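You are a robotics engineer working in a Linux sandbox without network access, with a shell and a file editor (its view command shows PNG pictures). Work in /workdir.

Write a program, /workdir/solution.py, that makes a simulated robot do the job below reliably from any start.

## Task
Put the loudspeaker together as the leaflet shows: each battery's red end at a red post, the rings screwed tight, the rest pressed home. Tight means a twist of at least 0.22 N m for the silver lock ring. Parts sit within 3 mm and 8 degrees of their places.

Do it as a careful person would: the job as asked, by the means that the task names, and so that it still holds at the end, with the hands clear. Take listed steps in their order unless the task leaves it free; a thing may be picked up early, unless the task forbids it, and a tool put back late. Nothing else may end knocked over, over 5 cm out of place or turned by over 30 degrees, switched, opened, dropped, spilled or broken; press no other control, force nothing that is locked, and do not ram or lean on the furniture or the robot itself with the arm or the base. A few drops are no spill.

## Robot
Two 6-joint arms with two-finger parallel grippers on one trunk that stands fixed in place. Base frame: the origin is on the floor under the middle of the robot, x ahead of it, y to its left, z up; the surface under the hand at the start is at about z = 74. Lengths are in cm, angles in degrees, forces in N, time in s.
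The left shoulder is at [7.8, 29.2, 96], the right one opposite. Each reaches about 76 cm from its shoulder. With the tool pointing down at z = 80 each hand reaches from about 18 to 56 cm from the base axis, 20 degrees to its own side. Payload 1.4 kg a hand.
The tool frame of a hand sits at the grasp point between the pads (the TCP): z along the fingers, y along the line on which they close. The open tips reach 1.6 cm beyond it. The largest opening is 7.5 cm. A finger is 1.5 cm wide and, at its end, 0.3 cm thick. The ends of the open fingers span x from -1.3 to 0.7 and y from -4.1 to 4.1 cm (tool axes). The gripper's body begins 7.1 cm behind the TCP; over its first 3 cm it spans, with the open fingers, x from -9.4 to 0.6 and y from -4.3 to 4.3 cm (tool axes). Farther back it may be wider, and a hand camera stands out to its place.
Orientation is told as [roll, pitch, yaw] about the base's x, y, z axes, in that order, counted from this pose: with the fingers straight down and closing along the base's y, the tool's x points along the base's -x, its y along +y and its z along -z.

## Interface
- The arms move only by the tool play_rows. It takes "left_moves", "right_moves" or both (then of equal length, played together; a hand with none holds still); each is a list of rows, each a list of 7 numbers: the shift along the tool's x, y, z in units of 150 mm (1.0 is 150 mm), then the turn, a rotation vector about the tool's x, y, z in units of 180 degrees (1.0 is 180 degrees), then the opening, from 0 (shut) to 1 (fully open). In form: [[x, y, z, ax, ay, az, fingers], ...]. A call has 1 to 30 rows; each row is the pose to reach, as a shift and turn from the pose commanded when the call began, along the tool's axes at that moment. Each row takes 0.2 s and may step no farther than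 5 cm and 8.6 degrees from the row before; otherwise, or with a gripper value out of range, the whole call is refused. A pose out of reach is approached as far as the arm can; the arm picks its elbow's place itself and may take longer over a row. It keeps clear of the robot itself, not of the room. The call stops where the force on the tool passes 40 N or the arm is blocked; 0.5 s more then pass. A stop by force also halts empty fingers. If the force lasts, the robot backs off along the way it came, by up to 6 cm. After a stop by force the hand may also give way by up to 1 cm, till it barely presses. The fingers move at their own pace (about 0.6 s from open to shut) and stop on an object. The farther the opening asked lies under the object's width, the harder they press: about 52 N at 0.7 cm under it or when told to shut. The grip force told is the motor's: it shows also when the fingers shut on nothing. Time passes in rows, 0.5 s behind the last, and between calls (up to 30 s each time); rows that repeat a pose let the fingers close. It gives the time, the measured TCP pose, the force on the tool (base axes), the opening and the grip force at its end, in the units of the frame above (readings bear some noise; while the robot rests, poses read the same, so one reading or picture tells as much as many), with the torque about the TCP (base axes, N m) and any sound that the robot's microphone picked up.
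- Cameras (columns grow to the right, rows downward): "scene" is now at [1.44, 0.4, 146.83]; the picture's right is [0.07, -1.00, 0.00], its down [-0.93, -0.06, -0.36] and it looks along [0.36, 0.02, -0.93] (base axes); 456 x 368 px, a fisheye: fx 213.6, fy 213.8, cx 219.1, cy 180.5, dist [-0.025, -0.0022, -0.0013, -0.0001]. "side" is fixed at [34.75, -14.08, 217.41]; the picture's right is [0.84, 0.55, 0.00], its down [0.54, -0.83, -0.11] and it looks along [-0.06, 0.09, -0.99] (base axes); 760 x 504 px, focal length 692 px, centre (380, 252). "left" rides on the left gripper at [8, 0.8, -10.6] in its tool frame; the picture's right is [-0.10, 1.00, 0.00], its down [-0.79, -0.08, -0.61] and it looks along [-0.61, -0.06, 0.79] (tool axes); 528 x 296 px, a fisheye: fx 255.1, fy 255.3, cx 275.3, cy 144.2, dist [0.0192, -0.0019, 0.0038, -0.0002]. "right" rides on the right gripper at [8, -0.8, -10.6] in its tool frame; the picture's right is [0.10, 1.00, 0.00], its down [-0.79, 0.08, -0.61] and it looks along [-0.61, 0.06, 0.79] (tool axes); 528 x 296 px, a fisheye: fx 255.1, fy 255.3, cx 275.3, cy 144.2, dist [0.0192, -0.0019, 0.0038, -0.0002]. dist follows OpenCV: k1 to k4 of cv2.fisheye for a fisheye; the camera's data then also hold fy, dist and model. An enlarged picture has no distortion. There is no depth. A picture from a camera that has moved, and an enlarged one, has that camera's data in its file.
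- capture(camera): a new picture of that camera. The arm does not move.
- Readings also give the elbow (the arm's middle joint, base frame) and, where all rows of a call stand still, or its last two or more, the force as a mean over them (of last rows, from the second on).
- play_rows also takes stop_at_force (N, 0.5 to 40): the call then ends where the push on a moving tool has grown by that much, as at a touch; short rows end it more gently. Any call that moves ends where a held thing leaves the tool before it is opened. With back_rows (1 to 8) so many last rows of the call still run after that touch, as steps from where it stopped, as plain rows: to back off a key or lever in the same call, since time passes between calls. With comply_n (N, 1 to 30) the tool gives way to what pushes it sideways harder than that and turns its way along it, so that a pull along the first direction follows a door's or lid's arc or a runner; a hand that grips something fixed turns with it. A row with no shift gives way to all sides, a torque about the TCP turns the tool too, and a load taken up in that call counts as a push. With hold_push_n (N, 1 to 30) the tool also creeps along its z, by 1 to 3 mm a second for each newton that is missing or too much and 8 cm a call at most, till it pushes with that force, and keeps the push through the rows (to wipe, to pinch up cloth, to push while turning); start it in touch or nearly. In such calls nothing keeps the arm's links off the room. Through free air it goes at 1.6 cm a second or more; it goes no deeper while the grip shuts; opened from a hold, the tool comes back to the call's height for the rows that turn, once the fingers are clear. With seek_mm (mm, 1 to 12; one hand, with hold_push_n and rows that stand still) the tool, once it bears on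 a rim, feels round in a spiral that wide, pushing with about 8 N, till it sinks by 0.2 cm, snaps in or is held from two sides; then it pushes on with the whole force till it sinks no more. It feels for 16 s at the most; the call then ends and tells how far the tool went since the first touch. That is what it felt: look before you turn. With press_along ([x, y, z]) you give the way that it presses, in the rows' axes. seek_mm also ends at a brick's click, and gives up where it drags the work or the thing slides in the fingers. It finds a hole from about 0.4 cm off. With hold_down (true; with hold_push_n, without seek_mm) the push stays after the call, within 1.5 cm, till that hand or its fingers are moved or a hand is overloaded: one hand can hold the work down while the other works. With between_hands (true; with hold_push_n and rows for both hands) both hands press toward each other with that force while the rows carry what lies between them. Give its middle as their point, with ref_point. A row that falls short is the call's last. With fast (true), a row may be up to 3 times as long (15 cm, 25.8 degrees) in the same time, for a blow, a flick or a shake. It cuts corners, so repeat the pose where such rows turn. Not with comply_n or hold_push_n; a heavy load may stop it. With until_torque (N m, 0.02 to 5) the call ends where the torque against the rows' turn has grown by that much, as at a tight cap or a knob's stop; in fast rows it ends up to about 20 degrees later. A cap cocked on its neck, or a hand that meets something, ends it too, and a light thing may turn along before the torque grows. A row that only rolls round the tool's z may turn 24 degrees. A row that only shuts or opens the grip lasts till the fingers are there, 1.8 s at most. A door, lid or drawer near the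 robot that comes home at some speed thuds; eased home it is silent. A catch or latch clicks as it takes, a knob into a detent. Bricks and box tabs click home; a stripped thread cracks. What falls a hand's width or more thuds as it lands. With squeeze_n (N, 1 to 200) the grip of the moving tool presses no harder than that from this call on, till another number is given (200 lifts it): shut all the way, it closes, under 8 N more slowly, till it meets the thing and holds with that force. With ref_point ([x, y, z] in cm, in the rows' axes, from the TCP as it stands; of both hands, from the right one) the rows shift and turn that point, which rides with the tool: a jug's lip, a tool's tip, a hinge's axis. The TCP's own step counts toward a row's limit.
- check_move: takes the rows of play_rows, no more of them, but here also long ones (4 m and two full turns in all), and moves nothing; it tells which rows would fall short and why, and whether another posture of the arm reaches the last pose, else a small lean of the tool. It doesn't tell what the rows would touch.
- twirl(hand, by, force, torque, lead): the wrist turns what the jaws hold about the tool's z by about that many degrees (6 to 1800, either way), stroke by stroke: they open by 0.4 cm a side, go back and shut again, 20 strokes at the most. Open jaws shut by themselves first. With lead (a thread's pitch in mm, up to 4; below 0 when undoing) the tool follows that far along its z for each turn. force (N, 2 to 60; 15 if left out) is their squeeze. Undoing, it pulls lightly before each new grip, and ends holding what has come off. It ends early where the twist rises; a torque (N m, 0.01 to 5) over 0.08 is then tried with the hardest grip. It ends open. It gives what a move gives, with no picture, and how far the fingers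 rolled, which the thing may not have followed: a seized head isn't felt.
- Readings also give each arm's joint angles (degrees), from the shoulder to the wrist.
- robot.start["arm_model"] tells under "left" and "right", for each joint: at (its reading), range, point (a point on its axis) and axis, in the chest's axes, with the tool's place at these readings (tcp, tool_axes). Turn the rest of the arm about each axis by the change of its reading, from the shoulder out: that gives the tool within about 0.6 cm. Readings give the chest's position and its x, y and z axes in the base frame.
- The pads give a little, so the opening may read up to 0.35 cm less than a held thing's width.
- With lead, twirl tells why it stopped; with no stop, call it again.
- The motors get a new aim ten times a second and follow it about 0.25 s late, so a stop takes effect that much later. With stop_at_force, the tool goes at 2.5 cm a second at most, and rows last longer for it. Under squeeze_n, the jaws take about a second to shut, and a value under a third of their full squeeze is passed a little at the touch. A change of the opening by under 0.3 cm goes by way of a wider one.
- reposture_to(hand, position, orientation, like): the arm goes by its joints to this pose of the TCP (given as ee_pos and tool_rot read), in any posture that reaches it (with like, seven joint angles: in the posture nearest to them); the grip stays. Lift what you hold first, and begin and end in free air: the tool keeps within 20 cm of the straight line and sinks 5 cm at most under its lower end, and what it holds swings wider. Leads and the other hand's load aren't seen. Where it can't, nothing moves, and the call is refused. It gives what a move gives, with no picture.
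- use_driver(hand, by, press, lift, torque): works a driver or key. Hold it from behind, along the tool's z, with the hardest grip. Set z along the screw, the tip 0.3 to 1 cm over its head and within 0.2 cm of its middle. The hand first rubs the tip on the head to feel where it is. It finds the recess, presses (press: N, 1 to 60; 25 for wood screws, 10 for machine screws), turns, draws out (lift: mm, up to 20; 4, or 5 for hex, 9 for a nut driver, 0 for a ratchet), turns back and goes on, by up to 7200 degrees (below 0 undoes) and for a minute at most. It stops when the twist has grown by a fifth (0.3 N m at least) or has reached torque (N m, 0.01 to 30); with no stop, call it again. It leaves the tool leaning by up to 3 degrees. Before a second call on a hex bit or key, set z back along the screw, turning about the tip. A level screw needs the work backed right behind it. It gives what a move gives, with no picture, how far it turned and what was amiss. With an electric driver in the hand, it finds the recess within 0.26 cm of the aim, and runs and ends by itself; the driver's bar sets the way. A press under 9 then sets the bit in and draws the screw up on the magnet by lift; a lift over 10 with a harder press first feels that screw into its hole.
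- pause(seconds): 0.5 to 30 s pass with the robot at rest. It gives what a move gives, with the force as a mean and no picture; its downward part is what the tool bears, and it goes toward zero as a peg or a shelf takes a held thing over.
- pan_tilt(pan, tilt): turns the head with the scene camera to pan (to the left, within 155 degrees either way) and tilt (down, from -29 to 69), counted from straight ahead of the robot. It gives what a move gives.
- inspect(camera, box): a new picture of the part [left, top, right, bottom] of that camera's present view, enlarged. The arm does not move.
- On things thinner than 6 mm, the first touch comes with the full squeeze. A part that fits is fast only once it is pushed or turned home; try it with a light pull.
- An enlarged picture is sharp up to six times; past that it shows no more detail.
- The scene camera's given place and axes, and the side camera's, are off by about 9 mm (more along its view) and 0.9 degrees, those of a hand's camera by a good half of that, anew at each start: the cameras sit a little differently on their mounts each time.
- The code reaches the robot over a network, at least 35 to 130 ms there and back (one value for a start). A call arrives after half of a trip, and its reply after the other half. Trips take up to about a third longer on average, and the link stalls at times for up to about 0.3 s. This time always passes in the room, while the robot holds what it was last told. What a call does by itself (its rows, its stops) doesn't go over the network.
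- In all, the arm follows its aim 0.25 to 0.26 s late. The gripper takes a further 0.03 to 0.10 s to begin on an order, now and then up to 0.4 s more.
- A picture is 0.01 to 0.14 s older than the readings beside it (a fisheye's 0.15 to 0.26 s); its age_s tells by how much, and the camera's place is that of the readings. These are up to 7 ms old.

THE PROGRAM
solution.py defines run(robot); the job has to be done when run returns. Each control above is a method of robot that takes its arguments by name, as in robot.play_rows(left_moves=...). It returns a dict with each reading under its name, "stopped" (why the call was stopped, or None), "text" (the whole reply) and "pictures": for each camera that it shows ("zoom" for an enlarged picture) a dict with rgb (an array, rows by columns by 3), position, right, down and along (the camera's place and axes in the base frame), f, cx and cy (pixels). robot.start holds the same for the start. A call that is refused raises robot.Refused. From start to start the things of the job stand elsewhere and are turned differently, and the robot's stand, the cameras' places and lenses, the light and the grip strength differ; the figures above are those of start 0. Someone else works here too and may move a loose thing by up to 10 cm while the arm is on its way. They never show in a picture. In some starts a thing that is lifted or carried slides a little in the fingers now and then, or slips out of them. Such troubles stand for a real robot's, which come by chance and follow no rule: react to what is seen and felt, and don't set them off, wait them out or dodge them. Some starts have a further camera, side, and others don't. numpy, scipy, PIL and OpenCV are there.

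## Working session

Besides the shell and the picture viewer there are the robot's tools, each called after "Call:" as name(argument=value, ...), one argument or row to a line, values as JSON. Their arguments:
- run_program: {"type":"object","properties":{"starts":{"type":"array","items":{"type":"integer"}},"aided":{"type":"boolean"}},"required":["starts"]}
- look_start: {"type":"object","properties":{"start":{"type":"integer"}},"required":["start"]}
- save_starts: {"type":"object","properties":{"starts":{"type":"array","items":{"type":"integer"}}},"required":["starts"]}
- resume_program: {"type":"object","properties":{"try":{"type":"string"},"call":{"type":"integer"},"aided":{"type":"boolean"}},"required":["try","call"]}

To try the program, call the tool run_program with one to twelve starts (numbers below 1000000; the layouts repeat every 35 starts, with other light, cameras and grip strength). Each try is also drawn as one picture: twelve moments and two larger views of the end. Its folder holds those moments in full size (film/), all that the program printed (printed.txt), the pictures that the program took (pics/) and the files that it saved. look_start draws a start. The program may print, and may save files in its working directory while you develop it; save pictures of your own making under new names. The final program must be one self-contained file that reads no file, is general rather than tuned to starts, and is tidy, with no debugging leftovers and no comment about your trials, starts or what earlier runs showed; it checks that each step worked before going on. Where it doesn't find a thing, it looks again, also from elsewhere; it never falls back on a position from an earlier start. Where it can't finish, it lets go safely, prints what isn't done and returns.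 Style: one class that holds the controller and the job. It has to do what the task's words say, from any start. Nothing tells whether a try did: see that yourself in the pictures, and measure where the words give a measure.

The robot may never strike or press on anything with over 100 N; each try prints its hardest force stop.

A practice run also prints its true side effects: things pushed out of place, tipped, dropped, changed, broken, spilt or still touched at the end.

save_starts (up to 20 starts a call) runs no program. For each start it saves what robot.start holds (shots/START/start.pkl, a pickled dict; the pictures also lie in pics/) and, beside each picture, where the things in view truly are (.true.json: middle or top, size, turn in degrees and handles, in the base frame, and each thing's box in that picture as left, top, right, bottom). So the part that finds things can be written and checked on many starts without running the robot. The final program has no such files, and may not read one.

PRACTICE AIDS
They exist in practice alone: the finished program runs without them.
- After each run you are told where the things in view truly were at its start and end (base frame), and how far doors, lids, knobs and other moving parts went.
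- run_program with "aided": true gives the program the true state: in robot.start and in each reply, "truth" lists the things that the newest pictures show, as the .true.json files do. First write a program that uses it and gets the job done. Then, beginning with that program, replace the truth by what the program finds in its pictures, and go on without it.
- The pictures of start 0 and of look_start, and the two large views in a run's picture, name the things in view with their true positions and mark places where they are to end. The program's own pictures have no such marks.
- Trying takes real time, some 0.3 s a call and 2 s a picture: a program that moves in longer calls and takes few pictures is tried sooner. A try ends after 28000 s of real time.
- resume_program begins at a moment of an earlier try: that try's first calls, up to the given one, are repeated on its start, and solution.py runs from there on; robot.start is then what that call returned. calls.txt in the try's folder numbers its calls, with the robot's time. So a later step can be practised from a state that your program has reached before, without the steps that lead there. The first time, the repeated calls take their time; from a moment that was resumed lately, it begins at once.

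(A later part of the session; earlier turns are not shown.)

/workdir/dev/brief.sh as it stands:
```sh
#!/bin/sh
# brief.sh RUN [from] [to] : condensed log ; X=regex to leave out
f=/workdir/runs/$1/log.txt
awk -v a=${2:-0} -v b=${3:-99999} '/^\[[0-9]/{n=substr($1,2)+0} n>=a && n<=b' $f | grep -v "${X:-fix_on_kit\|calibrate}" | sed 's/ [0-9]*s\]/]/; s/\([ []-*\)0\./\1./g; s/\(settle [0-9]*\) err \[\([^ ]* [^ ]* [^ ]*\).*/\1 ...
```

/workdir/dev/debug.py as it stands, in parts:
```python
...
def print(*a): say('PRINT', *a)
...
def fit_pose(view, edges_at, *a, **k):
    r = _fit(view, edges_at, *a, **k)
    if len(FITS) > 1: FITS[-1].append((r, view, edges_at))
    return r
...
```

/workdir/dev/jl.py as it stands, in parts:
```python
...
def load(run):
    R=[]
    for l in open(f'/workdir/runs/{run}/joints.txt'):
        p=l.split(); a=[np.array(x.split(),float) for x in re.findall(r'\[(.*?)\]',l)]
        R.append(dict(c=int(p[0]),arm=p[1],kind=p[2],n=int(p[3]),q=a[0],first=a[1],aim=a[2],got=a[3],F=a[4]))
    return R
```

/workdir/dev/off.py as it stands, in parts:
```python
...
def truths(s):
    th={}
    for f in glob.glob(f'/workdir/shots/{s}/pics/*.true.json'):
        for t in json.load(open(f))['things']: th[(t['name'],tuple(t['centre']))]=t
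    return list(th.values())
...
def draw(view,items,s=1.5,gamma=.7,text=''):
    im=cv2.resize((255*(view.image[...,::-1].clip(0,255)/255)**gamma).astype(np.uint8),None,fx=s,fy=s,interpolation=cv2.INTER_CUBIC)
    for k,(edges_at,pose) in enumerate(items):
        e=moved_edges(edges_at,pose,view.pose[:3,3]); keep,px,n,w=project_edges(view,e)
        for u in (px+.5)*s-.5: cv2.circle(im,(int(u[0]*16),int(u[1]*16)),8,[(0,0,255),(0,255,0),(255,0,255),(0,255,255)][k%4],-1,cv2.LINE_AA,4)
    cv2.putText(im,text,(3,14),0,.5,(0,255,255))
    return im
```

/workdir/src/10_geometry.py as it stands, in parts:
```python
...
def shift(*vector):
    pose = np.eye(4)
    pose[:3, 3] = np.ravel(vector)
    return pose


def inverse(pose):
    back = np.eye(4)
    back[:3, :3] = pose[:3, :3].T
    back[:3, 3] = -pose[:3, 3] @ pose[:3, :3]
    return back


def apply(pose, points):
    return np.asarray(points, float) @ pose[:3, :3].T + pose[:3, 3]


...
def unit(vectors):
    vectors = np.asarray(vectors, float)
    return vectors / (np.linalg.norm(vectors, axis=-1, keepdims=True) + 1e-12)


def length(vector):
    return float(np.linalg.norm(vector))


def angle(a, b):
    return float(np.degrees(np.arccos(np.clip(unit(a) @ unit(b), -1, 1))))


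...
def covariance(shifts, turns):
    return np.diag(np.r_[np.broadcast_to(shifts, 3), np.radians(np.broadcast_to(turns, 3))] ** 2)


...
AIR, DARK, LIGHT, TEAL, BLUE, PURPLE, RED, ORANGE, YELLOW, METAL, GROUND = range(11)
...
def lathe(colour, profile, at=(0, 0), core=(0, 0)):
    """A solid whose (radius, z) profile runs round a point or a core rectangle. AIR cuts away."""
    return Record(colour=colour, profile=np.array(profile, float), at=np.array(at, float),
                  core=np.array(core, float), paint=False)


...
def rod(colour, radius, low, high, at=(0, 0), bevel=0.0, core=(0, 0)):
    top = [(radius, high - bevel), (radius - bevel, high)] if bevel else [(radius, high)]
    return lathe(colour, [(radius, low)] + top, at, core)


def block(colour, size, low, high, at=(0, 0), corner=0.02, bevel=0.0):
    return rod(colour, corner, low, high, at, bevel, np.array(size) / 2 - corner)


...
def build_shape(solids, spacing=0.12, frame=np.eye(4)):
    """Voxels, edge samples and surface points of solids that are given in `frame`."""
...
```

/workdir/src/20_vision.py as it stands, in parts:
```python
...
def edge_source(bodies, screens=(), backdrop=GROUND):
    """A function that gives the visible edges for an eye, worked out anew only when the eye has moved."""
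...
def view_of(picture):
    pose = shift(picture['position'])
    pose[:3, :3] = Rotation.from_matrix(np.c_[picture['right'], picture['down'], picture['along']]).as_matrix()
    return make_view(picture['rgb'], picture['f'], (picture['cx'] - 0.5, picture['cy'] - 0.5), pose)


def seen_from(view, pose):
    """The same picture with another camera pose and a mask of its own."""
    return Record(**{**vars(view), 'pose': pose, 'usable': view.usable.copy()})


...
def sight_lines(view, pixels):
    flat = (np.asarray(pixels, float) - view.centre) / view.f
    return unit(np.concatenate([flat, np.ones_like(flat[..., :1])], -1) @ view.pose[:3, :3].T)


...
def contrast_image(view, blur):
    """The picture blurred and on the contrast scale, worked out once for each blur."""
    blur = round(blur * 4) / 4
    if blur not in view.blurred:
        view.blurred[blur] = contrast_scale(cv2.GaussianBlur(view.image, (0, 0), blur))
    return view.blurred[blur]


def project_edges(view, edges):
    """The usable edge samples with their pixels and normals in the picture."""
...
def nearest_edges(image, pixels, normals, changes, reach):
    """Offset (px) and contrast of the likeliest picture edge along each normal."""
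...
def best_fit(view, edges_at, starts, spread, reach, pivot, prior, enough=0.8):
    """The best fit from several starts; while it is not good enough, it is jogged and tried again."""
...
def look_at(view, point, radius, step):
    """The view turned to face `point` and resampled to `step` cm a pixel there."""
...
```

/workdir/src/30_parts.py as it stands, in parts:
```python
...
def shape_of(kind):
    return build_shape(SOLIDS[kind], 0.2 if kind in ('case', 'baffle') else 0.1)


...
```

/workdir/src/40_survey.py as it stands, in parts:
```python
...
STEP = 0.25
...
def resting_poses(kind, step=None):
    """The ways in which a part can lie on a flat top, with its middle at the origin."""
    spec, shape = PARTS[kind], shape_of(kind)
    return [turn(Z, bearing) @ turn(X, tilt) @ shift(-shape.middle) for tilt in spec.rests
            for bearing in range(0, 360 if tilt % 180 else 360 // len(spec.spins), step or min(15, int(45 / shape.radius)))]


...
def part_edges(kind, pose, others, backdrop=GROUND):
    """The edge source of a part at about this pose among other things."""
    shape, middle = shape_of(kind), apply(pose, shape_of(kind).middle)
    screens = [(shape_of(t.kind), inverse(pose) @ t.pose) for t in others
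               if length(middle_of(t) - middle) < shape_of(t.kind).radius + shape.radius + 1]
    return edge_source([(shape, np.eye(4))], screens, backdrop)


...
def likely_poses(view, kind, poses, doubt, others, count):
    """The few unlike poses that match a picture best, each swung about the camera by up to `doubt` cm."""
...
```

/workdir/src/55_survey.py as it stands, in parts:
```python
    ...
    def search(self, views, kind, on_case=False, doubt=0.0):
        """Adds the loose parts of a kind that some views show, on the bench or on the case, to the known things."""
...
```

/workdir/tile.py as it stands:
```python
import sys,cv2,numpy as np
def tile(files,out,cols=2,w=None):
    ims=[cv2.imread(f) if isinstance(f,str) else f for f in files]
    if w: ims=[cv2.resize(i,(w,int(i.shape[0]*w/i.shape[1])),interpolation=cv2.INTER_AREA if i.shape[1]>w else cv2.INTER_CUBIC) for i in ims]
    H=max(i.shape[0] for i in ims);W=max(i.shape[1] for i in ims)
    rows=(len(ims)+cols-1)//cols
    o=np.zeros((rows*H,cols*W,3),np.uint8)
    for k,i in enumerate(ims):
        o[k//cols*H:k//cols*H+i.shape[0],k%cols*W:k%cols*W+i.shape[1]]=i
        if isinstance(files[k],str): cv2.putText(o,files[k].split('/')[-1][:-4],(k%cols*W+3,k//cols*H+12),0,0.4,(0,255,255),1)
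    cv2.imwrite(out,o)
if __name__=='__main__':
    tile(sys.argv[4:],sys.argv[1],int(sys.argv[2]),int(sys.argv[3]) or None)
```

```bash
cd /workdir && X="calibrate\|fix_on_kit\|settle\|bear\|observe" W=170 dev/brief.sh 016_start10 1366 1700 | sed 's/ m \.[0-9]*\// \//; s/change \[[^]]*\]//'
```

```text
[1366] PRINT Setback: the bumper does not go in.
[1383] fix_on_thing #376 sup .93 /2 bumper  tilt 1 T [.14 -.13 -.02] tilt 0 yaw -90.0
[1383] put_down done
[1388] search_bench missing [] 
[1388] choose left cost 9.3 w 5.8 final from [-16.7 19.7 1.6] tilt 1 pick lean -0 roll 1 yaw -90 place lean -0 roll 0 yaw 90 cpu 1
[1391] fix_on_thing #377 sup .93 /2 bumper  tilt 0 T [-.05 -.09 .] tilt 0 yaw -90.0
[1393] fix_on_thing #378 sup .91 /1 bumper  tilt 0 T [-.05 -.11 -.] tilt 0 yaw -90.0
[1402] pick X
[1402] PRINT Setback: the grip on the bumper missed.
[1410] search_bench missing ['bumper'] 
[1411] choose right cost 17.6 w 1.6 final from [5.1 -26.6 1.6] tilt 1 pick lean 42 roll -1 yaw 3 place lean 42 roll 0 yaw 0 cpu 0
[1413] fix_on_thing #379 sup .97 /2 bumper  tilt 1 T [-.03 .08 .07] tilt 0 yaw 93.0
[1415] fix_on_thing #380 sup .97 /1 bumper  tilt 1 T [-.03 .06 .06] tilt 0 yaw 93.0
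[1420] fix_in_hand #381 sup .97 /1 bumper w 1.49 
[1420] pick right cost 17.7 w 1.6 final from [5.1 -26.7 1.5] tilt 1 pick lean 42 roll -1 yaw 3 place lean 42 roll 0 yaw 0
[1449] measure_seated #393 sup .91 /4 bumper [.01 .08 .66] snapped False T [. -.1 .1] tilt 0 yaw 90.0
[1449] press_plan left 3.3 lean 20 roll -8 yaw -13
[1449] press_plan right 3.8 lean 40 roll 6 yaw 5
[1459]  !! heard: snap
[1470] measure_seated #396 sup .78 /4 bumper [.07 .04 1.08] snapped False T [.1 -.1 .] tilt 0 yaw 90.0
[1470] press_plan left 1.3 lean 20 roll -8 yaw -13
[1470] press_plan right 5.8 lean 40 roll 6 yaw 5
[1490] measure_seated #399 sup .85 /4 bumper [.11 -.1 1.04] snapped False T [.1 -.1 .] tilt 0 yaw 90.0
[1490] ===== STEP 15 bumper real 6682 cpu 506
[1497] search_bench missing ['bumper'] 
[1500] choose left cost 29.7 w 5.8 STOPOVER from [-15.2 18.7 .9] tilt 90 pick lean -30 roll -3 yaw 51 place lean 47 roll -0 yaw -60 cpu 26
[1502] fix_on_thing #400 sup .48 /14 X
[1502] pick X
[1502] PRINT Setback: the bumper is not where it was.
[1509] search_bench missing ['bumper'] 
[1512] choose right cost 7.9 w 5.8 final from [-14.9 19.6 1.8] tilt 5 pick lean 36 roll -5 yaw 61 place lean 36 roll 0 yaw 90 cpu 0
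[1516] fix_on_thing #401 sup .50 /24 X
[1516] pick X
[1516] PRINT Setback: the bumper is not where it was.
[1524] search_bench missing [] 
[1524] choose left cost 32.0 w 5.8 STOPOVER from [-16.5 23.5 .8] tilt 91 pick lean 13 roll -0 yaw -1 place lean 12 roll 0 yaw -0 cpu 28
[1526] fix_on_thing #402 sup .98 /2 bumper  tilt 90 T [.01 -.01 .02] tilt 90 yaw 32.0
[1528] fix_on_thing #403 sup .96 /1 bumper  tilt 90 T [.01 -.01 .01] tilt 90 yaw 32.0
[1535] fix_in_hand #404 sup .92 /1 bumper w 5.67 
[1535] pick left cost 32.0 w 5.8 STOPOVER from [-16.5 23.5 .8] tilt 90 pick lean 12 roll 0 yaw -1 place lean 12 roll 0 yaw -0
[1547] fix_on_thing #405 sup .95 /24 bumper  tilt 90 T [.1 .04 -.14] tilt 90 yaw .0
[1547] put_down done
[1547] choose right cost 17.7 w 5.8 final from [-10.9 -.2 .9] tilt 90 pick lean 54 roll -0 yaw 0 place lean -36 roll 0 yaw -90 cpu 0
[1550] fix_on_thing #406 sup .98 /2 bumper  tilt 90 T [.08 .03 -.14] tilt 90 yaw .0
[1552] fix_on_thing #407 sup .94 /1 bumper  tilt 90 T [.05 .06 -.14] tilt 90 yaw .0
[1559] fix_in_hand #408 sup .98 /1 bumper w 5.69 
[1559] pick right cost 17.7 w 5.8 final from [-10.8 -.3 .9] tilt 90 pick lean 54 roll 0 yaw 0 place lean -36 roll 0 yaw -90
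[1581] fix_in_hand #415 sup .95 /1 bumper w 5.69 
[1590] fix_in_hand #418 sup .91 /1 bumper w 5.69 
[1596] fix_in_hand #421 sup .94 /1 bumper w 5.69 
[1612] fix_in_hand #426 sup .94 /1 bumper w 5.69 
[1661] fix_in_hand #445 sup .95 /1 bumper w 5.69 
[1667] PRINT Setback: the bumper does not go in.
[1681] fix_on_thing #450 sup .94 /2 bumper  tilt 3 T [.26 -.09 -.01] tilt 180 yaw -91.0
[1681] put_down done
[1685] search_bench missing [] WRONG bumper [-16.3 -20.3 1.6] d .0 tilt 1/180
[1685] choose right cost 6.1 w 5.8 final from [-16.3 -20.3 1.6] tilt 1 pick lean -1 roll -0 yaw 89 place lean -0 roll 0 yaw -90 cpu 0
[1688] fix_on_thing #451 sup .95 /2 bumper  tilt 0 T [.02 -.03 .03] tilt 180 yaw -91.0
[1690] fix_on_thing #452 sup .92 /1 bumper  tilt 0 T [.01 -. .03] tilt 180 yaw -91.0
[1695] fix_in_hand #453 sup .90 /1 bumper w 5.74 
[1695] pick right cost 6.1 w 5.8 final from [-16.3 -20.3 1.6] tilt 0 pick lean 0 roll 0 yaw 90 place lean -0 roll 0 yaw -90
```

```bash
cd /workdir && r=runs/016_start10; python3 tile.py v.png 4 400 $r/f378.jpg $r/f400.jpg $r/f402.jpg $r/f404.jpg $r/f406.jpg $r/f408.jpg $r/f451.jpg $r/f453.jpg;  j() { awk -v a=$2 -v b=$3 '$1>=a && $1<=b' runs/$1/joints.txt | sed 's/  */ /g; s/\[ /[/g; s/ \]/]/g; s/\([ []-*\)0\./\1./g; s/from \[[^]]*\]//' | cut -c1-170; }; j 016_start10 1394 1402;  X=calib dev/brief.sh 016_start10 1394 1402; X="calib\|settle" dev/brief.sh 016_start10 1450 1490 | cut -c1-70
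```

```text
1394 l drive 4  first [.71 1.93 -.87 -.66 .26 -1.22] aim [1.19 2.65 -1.05 -1.43 -.42 -1.5] got [.38 .99 -.07 -1.47 -.16 -.2] F [-3. -. 3.]
1395 l drive 5  first [.66 2.24 .53 -1.03 .92 -1.31] aim [1.04 4.05 .93 -3.2 1. -1.56] got [.3 2. .89 -6.31 1.8 -.9] F [. 1. 4.]
1396 l stroke 3  first [.24 -2.04 -.24 5.53 1.17 1.64] aim [.24 2.05 -.24 3.25 -1.57 -.5] got [-.25 .41 .64 2.63 -1.63 .61] F [. -. 2.]
1397 l stroke 3  first [-.3 -2.56 -.24 2.43 .41 -.29] aim [1.06 1.28 -.24 -.13 .41 -.29] got [.06 -.09 .26 -.53 .13 .09] F [. -1. 3.]
1398 l stroke 3  first [-.2 -2.68 -.24 2.5 .41 -.29] aim [1.08 1.15 -.24 .04 .41 -.29] got [.28 -.03 .32 -.37 -.01 -.09] F [-. . 3.]
1399 l stroke 3  first [.34 -2.95 -.24 2.49 2.16 -.29] aim [.34 .88 -.24 .03 .02 -.29] got [-.22 -.5 .23 -.16 .09 .09] F [-1. . 2.]
1400 l stroke 3  first [-.54 .2 -.24 2.27 2.77 -.29] aim [.58 .2 -.24 -.26 .62 -.29] got [-.03 -.05 .01 -.22 .63 -.11] F [. . 2.]
[1400] settle 5 -.13 .14 -.02
[1402] pick X
[1402] PRINT Setback: the grip on the bumper missed.
[1452] fix_on_kit #394 sup .78 m .78/1 left jump [.03 -.02 .03 .11 .3 
[1459]  !! heard: snap
[1461] bear 0N h .02 off [-.29 .22] F [-10. 3. 5.]
[1462] bear 2N h .01 off [-.36 .07] F [-5. 2. 6.]
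[1463] bear 4N h .02 off [-.32 .29] F [-2. . 9.]
[1464] bear 7N h .03 off [-.43 .11] F [2. . 14.]
[1465] bear 10N h .02 off [-.37 .34] F [-2. 1. 17.]
[1466] bear 14N h .02 off [-.52 .19] F [1. . 21.]
[1469] fix_on_kit #395 sup .76 m .74/11 left jump [.02 -.14 -.14 -.05 
[1470] measure_seated #396 sup .78 m .78/4 bumper [.07 .04 1.08] snapp
[1470] press_plan left 1.3 lean 20 roll -8 yaw -13
[1470] press_plan right 5.8 lean 40 roll 6 yaw 5
[1472] fix_on_kit #397 sup .76 m .66/11 left jump [.09 .32 .12 -.05 .1
[1481] bear 0N h -.01 off [-.58 .06] F [-10. 4. 4.]
[1482] bear 2N h -.00 off [-.56 .16] F [-7. 2. 6.]
[1483] bear 4N h .01 off [-.63 .06] F [-. 1. 10.]
[1484] bear 7N h .00 off [-.62 .23] F [-. -. 13.]
[1485] bear 10N h .02 off [-.66 .2] F [-. -1. 16.]
[1486] bear 14N h .03 off [-.72 .27] F [-2. 1. 20.]
[1489] fix_on_kit #398 sup .76 m .72/11 left jump [-.07 -.26 -.16 .03 
[1490] measure_seated #399 sup .85 m .84/4 bumper [.11 -.1 1.04] snapp
[1490] ===== STEP 15 bumper real 6682 cpu 506
```

View /workdir/v.png

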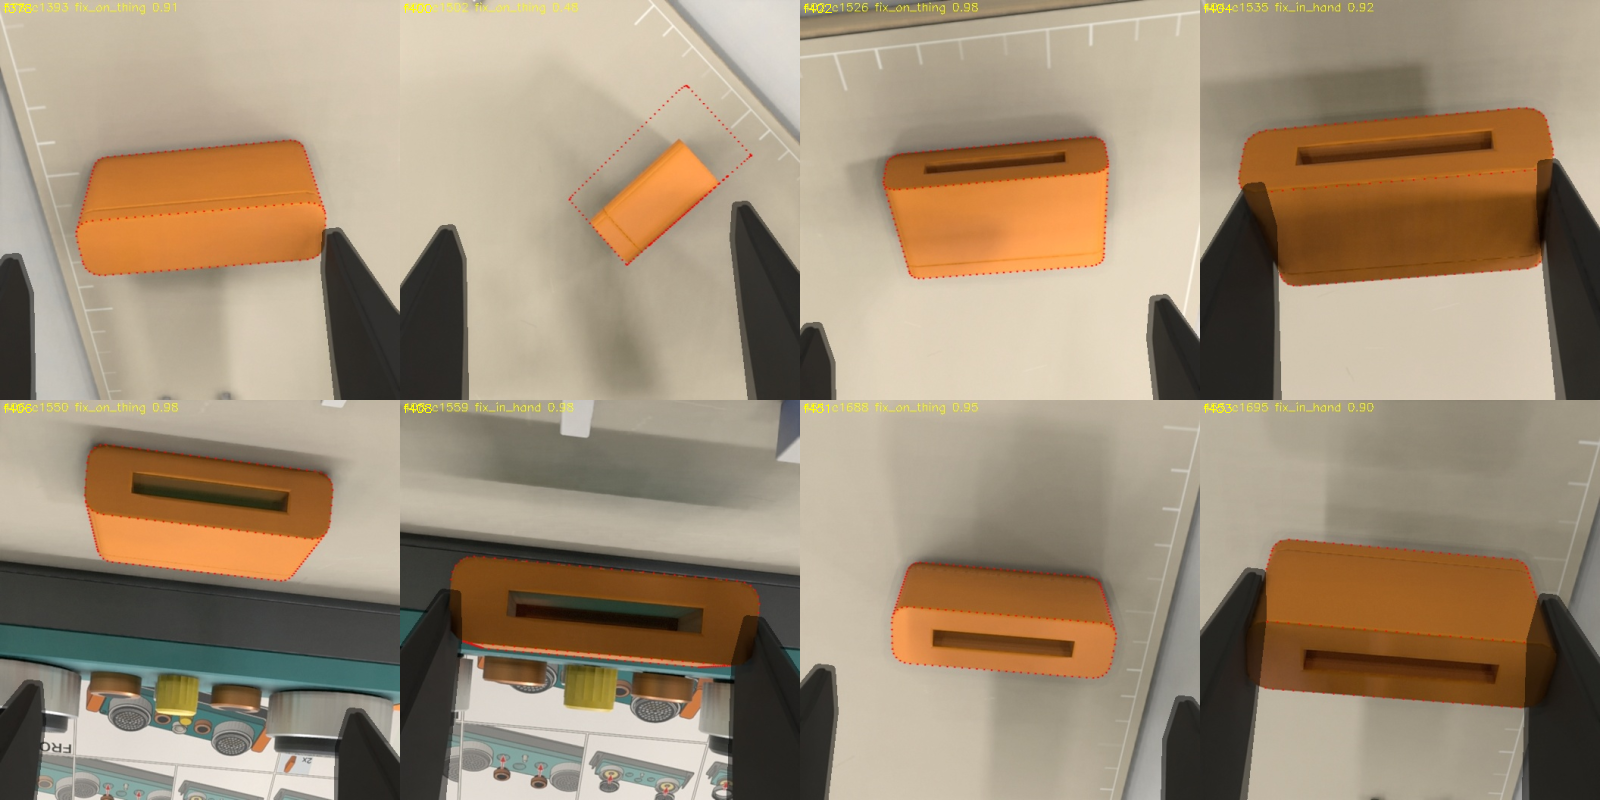

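```bash
cd /workdir && cat > dev/tol.py <<'EOF'
import re,sys,glob,numpy as np
np.set_printoptions(precision=2,suppress=True)
rows={}
for d in sorted(sum([glob.glob(f'runs/{p}_*') for p in sys.argv[1:]],[])):
    bias=None; bears=[]; ins=False
    for l in open(d+'/log.txt'):
        if ' STEP ' in l: kind=l.split()[5]
        if '] pick ' in l: ins='final' in l
        m=re.search(r'\] bear (\d+)N (SWAY )?h (\S+) off \[(.*?)\]',l)
        if m and ins: bears.append((int(m[1]),float(m[3]),np.array(m[4].split(),float),bool(m[2]))); continue
        if 'snap' in l and '!!' in l and ins: bears.append('snap'); continue
        if bears and ('observe' in l or 'measure' in l or 'PRINT' in l):
            B=[b for b in bears if b!='snap']
            if B and bias is not None:
                o=(B[0][2]-bias[:2])*100; rows.setdefault(kind,[]).append(f"{o[0]:.0f},{o[1]:.0f}>{B[-1][1]:.1f}"+'s'*('snap' in bears)+'w'*any(b[3] for b in B))
            bears=[]
        if 'measure' in l or 'PRINT' in l: ins=False
        m=re.search(r'observe.*OFF \[(.*?)\] T \[(.*?)\] tilt (\d+)',l)
        if m: bias=np.array(m[1].split()[:3],float)-np.array(m[2].split(),float) if kind=='battery' or int(m[3])<90 else None
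for k,R in rows.items(): print(k,' '.join(R))
EOF
python3 dev/tol.py 016
```

```text
battery 13,-29>1.7 -6,-15>0.6 3,6>0.8w 14,13>1.6 5,-43>0.8 -12,42>1.4 -13,5>0.6 -9,36>1.5 6,22>1.5 6,26>1.5 8,14>1.4 31,55>2.1 15,7>0.7 16,14>1.5 12,25>1.5 14,16>1.5 -19,21>1.5 14,28>1.4 1,42>1.4 -22,35>1.4 10,24>1.5 2,15>1.4 4,32>1.4 9,46>1.5 -4,28>1.4 17,28>1.5 -10,46>1.5 14,26>1.5 -1,36>1.5 -6,35>1.5 -6,9>0.9
board -8,-13>-0.1 -8,-7>-0.1 26,19>0.7 16,-2>0.1
baffle -29,1>-0.1s -5,-6>0.1 8,1>-0.0s
woofer -5,-1>0.2 12,-8>0.2 -14,5>0.1 2,-1>-0.0 -13,1>0.1
ring -13,3>0.2 -2,14>0.2 -19,-7>0.4 -2,7>0.2 5,4>0.3 -10,19>0.2
grille 0,4>-0.0s 4,-19>0.6 6,-20>0.1sw 18,-15>0.4w 7,1>0.1s 4,8>-0.0s
tweeter 9,-15>0.6w 19,-26>1.1 15,6>0.9 15,-8>0.9 13,6>1.0 23,-3>0.9 16,7>1.0 2,5>-0.2sw -7,17>0.3 -16,-14>0.0s
tube -7,1>0.0s -3,-8>0.0s
knob -2,-8>-0.1s 1,6>-0.0s
bumper -52,27>2.4 -21,23>2.4 -47,43>2.5 -52,47>2.4 -14,22>2.4 1,-5>3.1 -34,9>2.4 -13,35>2.5 -24,33>2.4 7,-8>3.1 -29,41>2.4 2,-26>3.1 -2,-32>3.0 -44,-7>2.4 -50,-1>2.4 -7,-18>3.0 34,-17>3.0 10,-38>3.1 6,-10>1.5 18,-17>3.1 9,4>-0.1s 25,31>3.0 23,39>3.1 -18,10>-0.2s
```

```bash
cd /workdir && ls shots/{1,3,13,14}/pics | tr '\n' ' '; cat > dev/t.py <<'EOF'
exec(open('dev/off.py').read())
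ims=[]
for s,kind,near in (1,'tube',(69.6,-2.6)),(13,'bumper',(73,36)),(14,'bumper',(68.3,-25)),(3,'tube',(69,8)):
    st=pickle.load(open(f'shots/{s}/start.pkl','rb'))['pictures']
    t=min([t for t in truths(s) if kind in t['name']],key=lambda t:np.hypot(*(np.array(t['centre'][:2])-near))); print(s,t['centre'],t['yaw'],t['tilt'])
    p=st.get('side')
    if p: v=view_of(p); ims.append(cv2.resize(look_at(v,np.array(t['centre']),16,.08).image[...,::-1].clip(0,255).astype(np.uint8),(400,400)))
    else:
        p=st['scene']; l=apply(inverse(view_of(p).pose),t['centre']); u=(np.array([p['cx'],p['cy']])+p['f']*np.radians(angle(l,Z))*unit(l[:2])).astype(int)
        ims.append(cv2.resize(p['rgb'][max(u[1]-40,0):u[1]+40,max(u[0]-40,0):u[0]+40,::-1].copy(),(400,400),interpolation=cv2.INTER_CUBIC))
tile(ims,'v.png',4)
EOF
python3 dev/t.py
```

```text
shots/1/pics: 000_left.json 000_left.png 000_left.true.json 000_right.json 000_right.png 000_right.true.json 000_scene.json 000_scene.png 000_scene.true.json 000_side.json 000_side.png 000_side.true.json  shots/13/pics: 000_left.json 000_left.png 000_left.true.json 000_right.json 000_right.png 000_right.true.json 000_scene.json 000_scene.png 000_scene.true.json 000_side.json 000_side.png 000_side.true.json  shots/14/pics: 000_left.json 000_left.png 000_left.true.json 000_right.json 000_right.png 000_right.true.json 000_scene.json 000_scene.png 000_scene.true.json 000_side.json 000_side.png 000_side.true.json  shots/3/pics: 000_left.json 000_left.png 000_left.true.json 000_right.json 000_right.png 000_right.true.json 000_scene.json 000_scene.png 000_scene.true.json 000_side.json 000_side.png 000_side.true.json 1 [69.6, -2.6, 74.9] -4.0 81
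13 [73.1, 36.0, 75.6] -39.0 0
14 [68.3, -25.0, 74.8] -130.0 90
3 [69.0, 8.0, 76.2] 127.0 0
```

View /workdir/v.png

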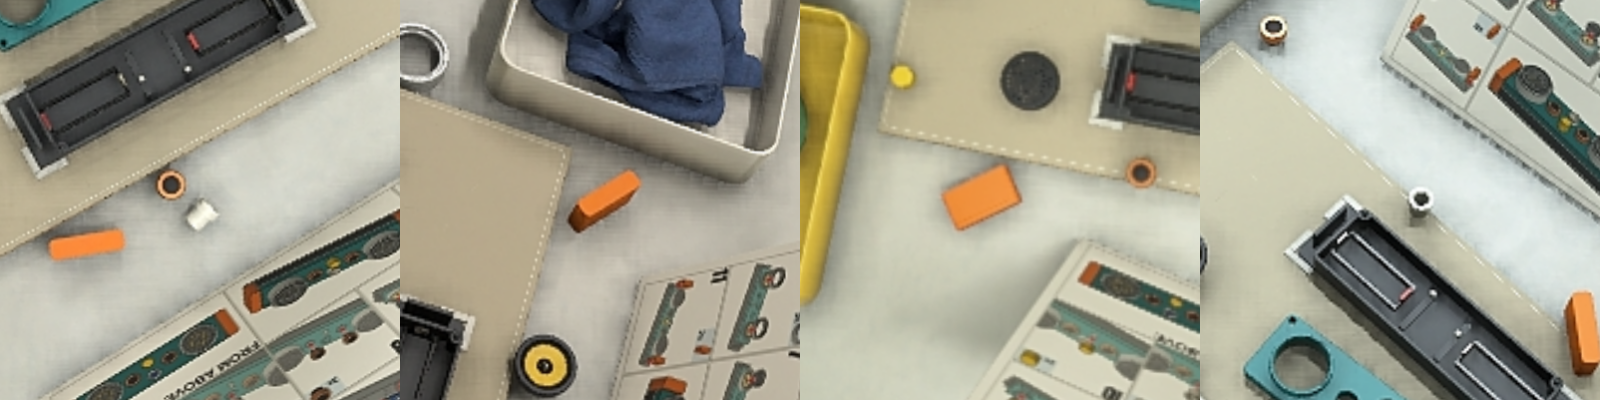

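```bash
cd /workdir && ls runs/016_start7/pics | sed -n '9,16p' | tr '\n' ' '; cat runs/016_start7/pics/$(ls runs/016_start7/pics | sed -n 41p); grep -n inspect runs/016_start7/calls.txt | head -30 | cut -d' ' -f1 | cut -d: -f1 | tr '\n' ' '; grep -h "fix_on_thing\|fix_in_hand" runs/016_start7/log.txt | head -4 | cut -c1-60; cat dev/partba.py
```

```text
008_scene.json 008_scene.png 009_zoom.json 009_zoom.png 010_zoom.json 010_zoom.png 011_zoom.json 011_zoom.png {"position": [27.82, -19.22, 86.91], "right": [-0.9828, -0.1407, 0.1203], "down": [0.0226, 0.5538, 0.8323], "along": [-0.1837, 0.8207, -0.541], "f": 920.4, "cx": 271.0, "cy": 354.0, "age_s": 0.178}7 8 9 10 11 13 15 17 19 23 25 27 29 34 36 41 43 50 57 60 65 73 80 87 92 97 104 107 112 120 [34 101s] fix_on_thing #10 sup 0.77 m 0.73/18 battery change
[36 105s] fix_on_thing #11 sup 0.69 m 0.68/8 battery change 
[41 117s] fix_in_hand #12 sup 0.75 m 0.74/1 battery w 1.68 c
[173 279s] fix_on_thing #58 sup 0.83 m 0.78/11 battery chang
exec(open('dev/vis.py').read()); exec(open('dev/models.py').read())
import copy,os
def load(run='006_start7'):
    L=pickle.load(open(f'runs/{run}/log.pkl','rb')); return L
L=load()
M={}
for l in pickle.load(open('runs/007_start7/log.pkl','rb')):
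    if l['tag']=='finger4': M[l['cam']]=mount_of(l)[0]
def vw(i):
    l=L[i]; v=pic_view(l['pic']); v.pose=M[l['cam']].copy(); mask_convex(v,gripper_pieces(7.5),4); v.pose=tool_pose(l['r'],l['cam'])@v.pose; return v
def ba(k,items,fixed,reaches=(.15,.1,.06,.04,.03,.03,.02,.02)):
    names=[n for n in D[k] if n not in fixed]
    def pts(d,S):
        a,b=[np.concatenate(x) for x in list(zip(*map(outline,solids(k,d))))[:2]]
        return a[S.edge]*(1-S.share)+b[S.edge]*S.share
    for reach in reaches:
        S=build_shape(solids(k,D[k]),.08); p0=pts(D[k],S)
        dP=np.stack([(pts({**D[k],n:D[k][n]+1e-4},S)-p0)/1e-4 for n in names],-1)
        H=np.eye(len(names))*200; g=np.zeros(len(names)); sup=[]
        for it in items:
            v,pose=it; r=fit_pose(v,E(S),pose,np.array([3,3,3,10,10,10.]),max(reach,.04),S.middle); it[1]=r.pose; sup.append(r.support)
            v2=Record(**vars(v)); v2.pose=inverse(r.pose)@v.pose; v=v2; eye=v.pose[:3,3]
            e=E(S)(eye); keep,px,n,ln=project_edges(v,e); rc=max(1,reach*v.f/length(eye))
            o,c=nearest_edges(contrast_image(v,.8),px,n,rc)
            loc=apply(inverse(v.pose),e[0][keep]); pull=(np.c_[n,-np.sum(n*loc[:,:2],1)/loc[:,2]]*v.f/loc[:,2:])@v.pose[:3,:3].T
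            Jp=np.c_[pull,np.cross(e[0][keep],pull)]; J=np.einsum('nk,nkd->nd',pull,dP[e[3]][keep])
            W=np.sqrt(ln*c**2/(c**2+.04**2)/(1+(o/rc)**2))[:,None]
            U,s,_=np.linalg.svd(Jp*W,full_matrices=False); Q=U[:,s>s[0]*3e-2]; J=J*W; J-=Q@(Q.T@J); H+=J.T@J; g+=J.T@(o*W[:,0])
        st=np.linalg.solve(H,g)
        for n,x in zip(names,st): D[k][n]=round(max(.01,D[k][n]+float(np.clip(x,-.12,.12))),3)
    print(k,np.array(sup),D[k]); S=build_shape(solids(k,D[k]),.08)
    return [draw(v,[(E(S),p)],1.0,text=k) for v,p in items]
def init(k,i,c,axes=(Z,),spins=(0,)):
    S=build_shape(solids(k,D[k]),.08); v=vw(i); eye=v.pose[:3,3]
    hyp=[shift(c)@shift(unit(eye-np.array(c))*d)@swing(Z,a)@turn(Z,s)@shift(-S.middle) for a in axes for s in spins for d in(-2,-1,0,1,2)]
    ps=search_pose(v,E(S),hyp,S.middle,S.radius,3,.08)[:4]
    r=max((fit_pose(v,E(S),p,np.array([3,3,3,10,10,10.]),.2,S.middle) for p in ps),key=lambda r:r.support); return [v,r.pose]
def cone(t): return [apply(turn(Z,a)@turn(Y,t),Z) for a in range(0,360,15)]
ims=[]
ims+=ba('tube',[init('tube',i,[41.9,20,76.2]) for i in(11,12)],['R','H'])
ims+=ba('ring',[init('ring',i,[35.7,26.2,76.]) for i in(13,14)],['R','H'])
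ims+=ba('tweeter',[init('tweeter',i,[27.9,22.9,76]) for i in(15,16)],['R','H'])
ims+=ba('woofer',[init('woofer',i,[28.8,35.1,75.3]) for i in(17,18)]+[init('woofer',i,[53.1,-14.6,75.7],cone(58)+cone(122)) for i in(21,22)],['R','H'])
ims+=ba('knob',[init('knob',i,[37.1,-14.7,75.8]) for i in(19,20)],['H'])
ims+=ba('bumper',[init('bumper',i,[49.2,-7.2,76.7],spins=(30,36,42,120,126,132)) for i in(23,)],['W','H','L'])
ims+=ba('grille',[init('grille',i,[19.8,-20.4,75.3],cone(21)) for i in(24,25)],['R','H'])
tile(ims,'v.png',4,450)
```

```bash
cd /workdir && export OMP_NUM_THREADS=1 OPENBLAS_NUM_THREADS=1 && cat > dev/ba3.py <<'EOF'
exec(open('dev/off.py').read())
import re
from scipy.spatial import cKDTree
def views(kind,runs,limit=14):
    out=[]
    for run in runs:
        calls=[int(l.split()[0]) for l in open(f'runs/{run}/calls.txt') if 'inspect' in l]; files=sorted(glob.glob(f'runs/{run}/pics/*_zoom.json'),key=lambda f:int(f.split('/')[-1].split('_')[0]))
        F=dict(zip(calls,files)); n=0
        for l in open(f'runs/{run}/log.txt'):
            if 'fix_on_thing' in l and f' {kind} ' in l and int(l.split()[0][1:]) in F and n<limit:
                f=F[int(l.split()[0][1:])]; p=json.load(open(f)); p['rgb']=cv2.imread(f[:-4]+'png')[...,::-1]; out.append(view_of(p)); n+=1
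    return out
def init(kind,v):
    s=shape_of(kind); ray=sight_lines(v,np.array(v.image.shape[1::-1])/2); eye=v.pose[:3,3]; c=eye+ray*(76-eye[2])/ray[2]
    poses=[shift(c+ray*d)@p for p in resting_poses(kind,8) for d in (-2,0,2) if kind!='bumper' or p[2,2]>.5]
    st=likely_poses(v,kind,poses,2.5,[],3)
    return max((best_fit(v,part_edges(kind,p,[]),[p],covariance(2,8),.3,s.middle,p) for p in st),key=lambda f:f.support)
MODELS={
 'battery':(dict(r=.9,r2=.901,z0=.1,zb=4.85,z1=6.3,rc=.767,zc=6.33,rn=.34,zn=6.5,zl=.03,rl=.767),['zl','zn'],
   lambda d:[rod(METAL,d['rl'],d['zl'],.15),rod(PURPLE,d['r'],d['z0'],d['zb']),rod(RED,d['r2'],d['zb'],d['z1']),rod(METAL,d['rc'],6.2,d['zc']),rod(METAL,d['rn'],6.3,d['zn'])]),
 'woofer':(dict(R=2.35,H=2.6,b=.07,z2=1.97,r2=2.1,z1=1.65,r1=1.33,z0=.8,r0=1.25,ri=1.97,zi=2.41,ry=1.59,rd=.5,zd=2.45),['R','H'],
   lambda d:[lathe(METAL,[(d['r0']-.08,0),(d['r0'],.08),(d['r0'],d['z0'])]),lathe(DARK,[(d['r1'],d['z0']),(d['r2'],d['z1']),(d['r2'],d['z2']),(d['R'],d['z2']+.001),(d['R'],d['H']-d['b']),(d['R']-d['b'],d['H'])]),rod(AIR,d['ri'],d['zi'],d['H']),rod(YELLOW,d['ry'],2.3,d['zi']),rod(DARK,d['rd'],2.3,d['zd'])]),
 'bumper':(dict(L=5.8,W=1.6,H=3.2,c=.42,sl=3.8,sw=.56),['L'],lambda d:[block(ORANGE,(d['L'],d['W']),0,d['H'],corner=d['c']),block(AIR,(d['sl'],d['sw']),0,2.6)]),
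}
def ba(k,items,reaches=(.08,.05,.03,.03,.02,.02)):
    D,fixed,solids=MODELS[k]; names=[n for n in D if n not in fixed]
    def pts(d,S):
        a,b=[np.concatenate(x) for x in list(zip(*map(outline,solids(d))))[:2]]
        return a[S.edge]*(1-S.share)+b[S.edge]*S.share
    for reach in reaches:
        S=build_shape(solids(D),.08); p0=pts(D,S); tree=cKDTree(S.points)
        dP=np.stack([(pts({**D,n:D[n]+1e-5},S)-p0)/1e-5 for n in names],-1)
        H=np.eye(len(names))*200; g=np.zeros(len(names)); sup=[]; dist=[]
        for it in items:
            v,pose=it; E=edge_source([(S,np.eye(4))]); r=fit_pose(v,E,pose,covariance(3,10),max(reach,.04),S.middle); it[1]=r.pose; sup.append(r.support)
            v=seen_from(v,inverse(r.pose)@v.pose); eye=v.pose[:3,3]; dist.append(length(eye-S.middle))
            e=E(eye); keep,px,n,ln=project_edges(v,e); rc=max(1,reach*v.f/length(eye))
            o,c=nearest_edges(contrast_image(v,.8),px,n,e[3][keep],rc)
            loc=apply(inverse(v.pose),e[0][keep]); pull=(np.c_[n,-np.sum(n*loc[:,:2],1)/loc[:,2]]*v.f/loc[:,2:])@v.pose[:3,:3].T
            Jp=np.c_[pull,np.cross(e[0][keep],pull)]; J=np.einsum('nk,nkd->nd',pull,dP[tree.query(e[0][keep])[1]])
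            W=np.sqrt(ln*c**2/(c**2+.04**2)/(1+(o/rc)**2))[:,None]
            U,s,_=np.linalg.svd(Jp*W,full_matrices=False); Q=U[:,s>s[0]*1e-3]; J=J*W; J-=Q@(Q.T@J); H+=J.T@J; g+=J.T@(o*W[:,0])
        if reach==reaches[0]: d0=np.array(dist); print(np.array(sup))
        for n,x in zip(names,np.linalg.solve(H,g)): D[n]=round(max(.01,D[n]+float(np.clip(x,-.1,.1))),3)
    print(k,np.array(sup),D,'\n dist change',np.array(dist)-d0); S=build_shape(solids(D),.08)
    return [draw(look_at(v,apply(p,S.middle),S.radius,S.radius/200),[(edge_source([(S,np.eye(4))]),p)],1.0) for v,p in items]
k=sys.argv[1]; V=views(k,['016_start7','016_start10','016_start15'],6); fits=[init(k,v) for v in V]
ims=ba(k,[[v,f.pose] for v,f in zip(V,fits) if f.support>.6]); tile(ims[::2][:8],f'/tmp/ba_{k}.png',4,400)
EOF
(python3 dev/ba3.py battery > /tmp/a.txt 2>&1 & (python3 dev/ba3.py woofer; python3 dev/ba3.py bumper) > /tmp/b.txt 2>&1; wait); cat /tmp/a.txt /tmp/b.txt
```

```text
[0.8  0.73 0.84 0.83 0.75 0.77 0.75 0.77 0.69 0.65 0.77 0.71 0.75 0.76]
battery [0.9  0.86 0.89 0.9  0.9  0.9  0.85 0.84 0.85 0.84 0.86 0.84 0.9  0.88] {'r': 0.872, 'r2': 0.88, 'z0': 0.096, 'zb': 4.879, 'z1': 6.342, 'rc': 0.787, 'zc': 6.396, 'rn': 0.346, 'zn': 6.5, 'zl': 0.03, 'rl': 0.783} 
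 dist change [-0.06 -0.14  0.1   0.06  0.17  0.11 -0.67  0.    0.05  0.03 -0.48 -0.23  0.13  0.14]
[0.8  0.77 0.62 0.63 0.62 0.77 0.71 0.81 0.78 0.81 0.78 0.82 0.78 0.72 0.72]
woofer [0.79 0.77 0.74 0.7  0.71 0.82 0.78 0.83 0.84 0.83 0.84 0.85 0.85 0.74 0.74] {'R': 2.35, 'H': 2.6, 'b': 0.073, 'z2': 1.907, 'r2': 2.179, 'z1': 1.636, 'r1': 1.299, 'z0': 0.811, 'r0': 1.271, 'ri': 1.974, 'zi': 2.414, 'ry': 1.593, 'rd': 0.518, 'zd': 2.364} 
 dist change [ 0.01 -0.   -0.11 -0.15 -0.11  0.04  0.02  0.02  0.03  0.02  0.03  0.03  0.02  0.    0.  ]
[0.98 0.96 0.89 0.89 0.89 0.9  0.92 0.93 0.92 0.88]
bumper [0.98 0.97 0.89 0.89 0.89 0.9  0.92 0.93 0.92 0.88] {'L': 5.8, 'W': 1.605, 'H': 3.185, 'c': 0.425, 'sl': 3.8, 'sw': 0.56} 
 dist change [-0.01 -0.01 -0.01 -0.01 -0.01 -0.01 -0.01 -0.01 -0.01 -0.01]
```

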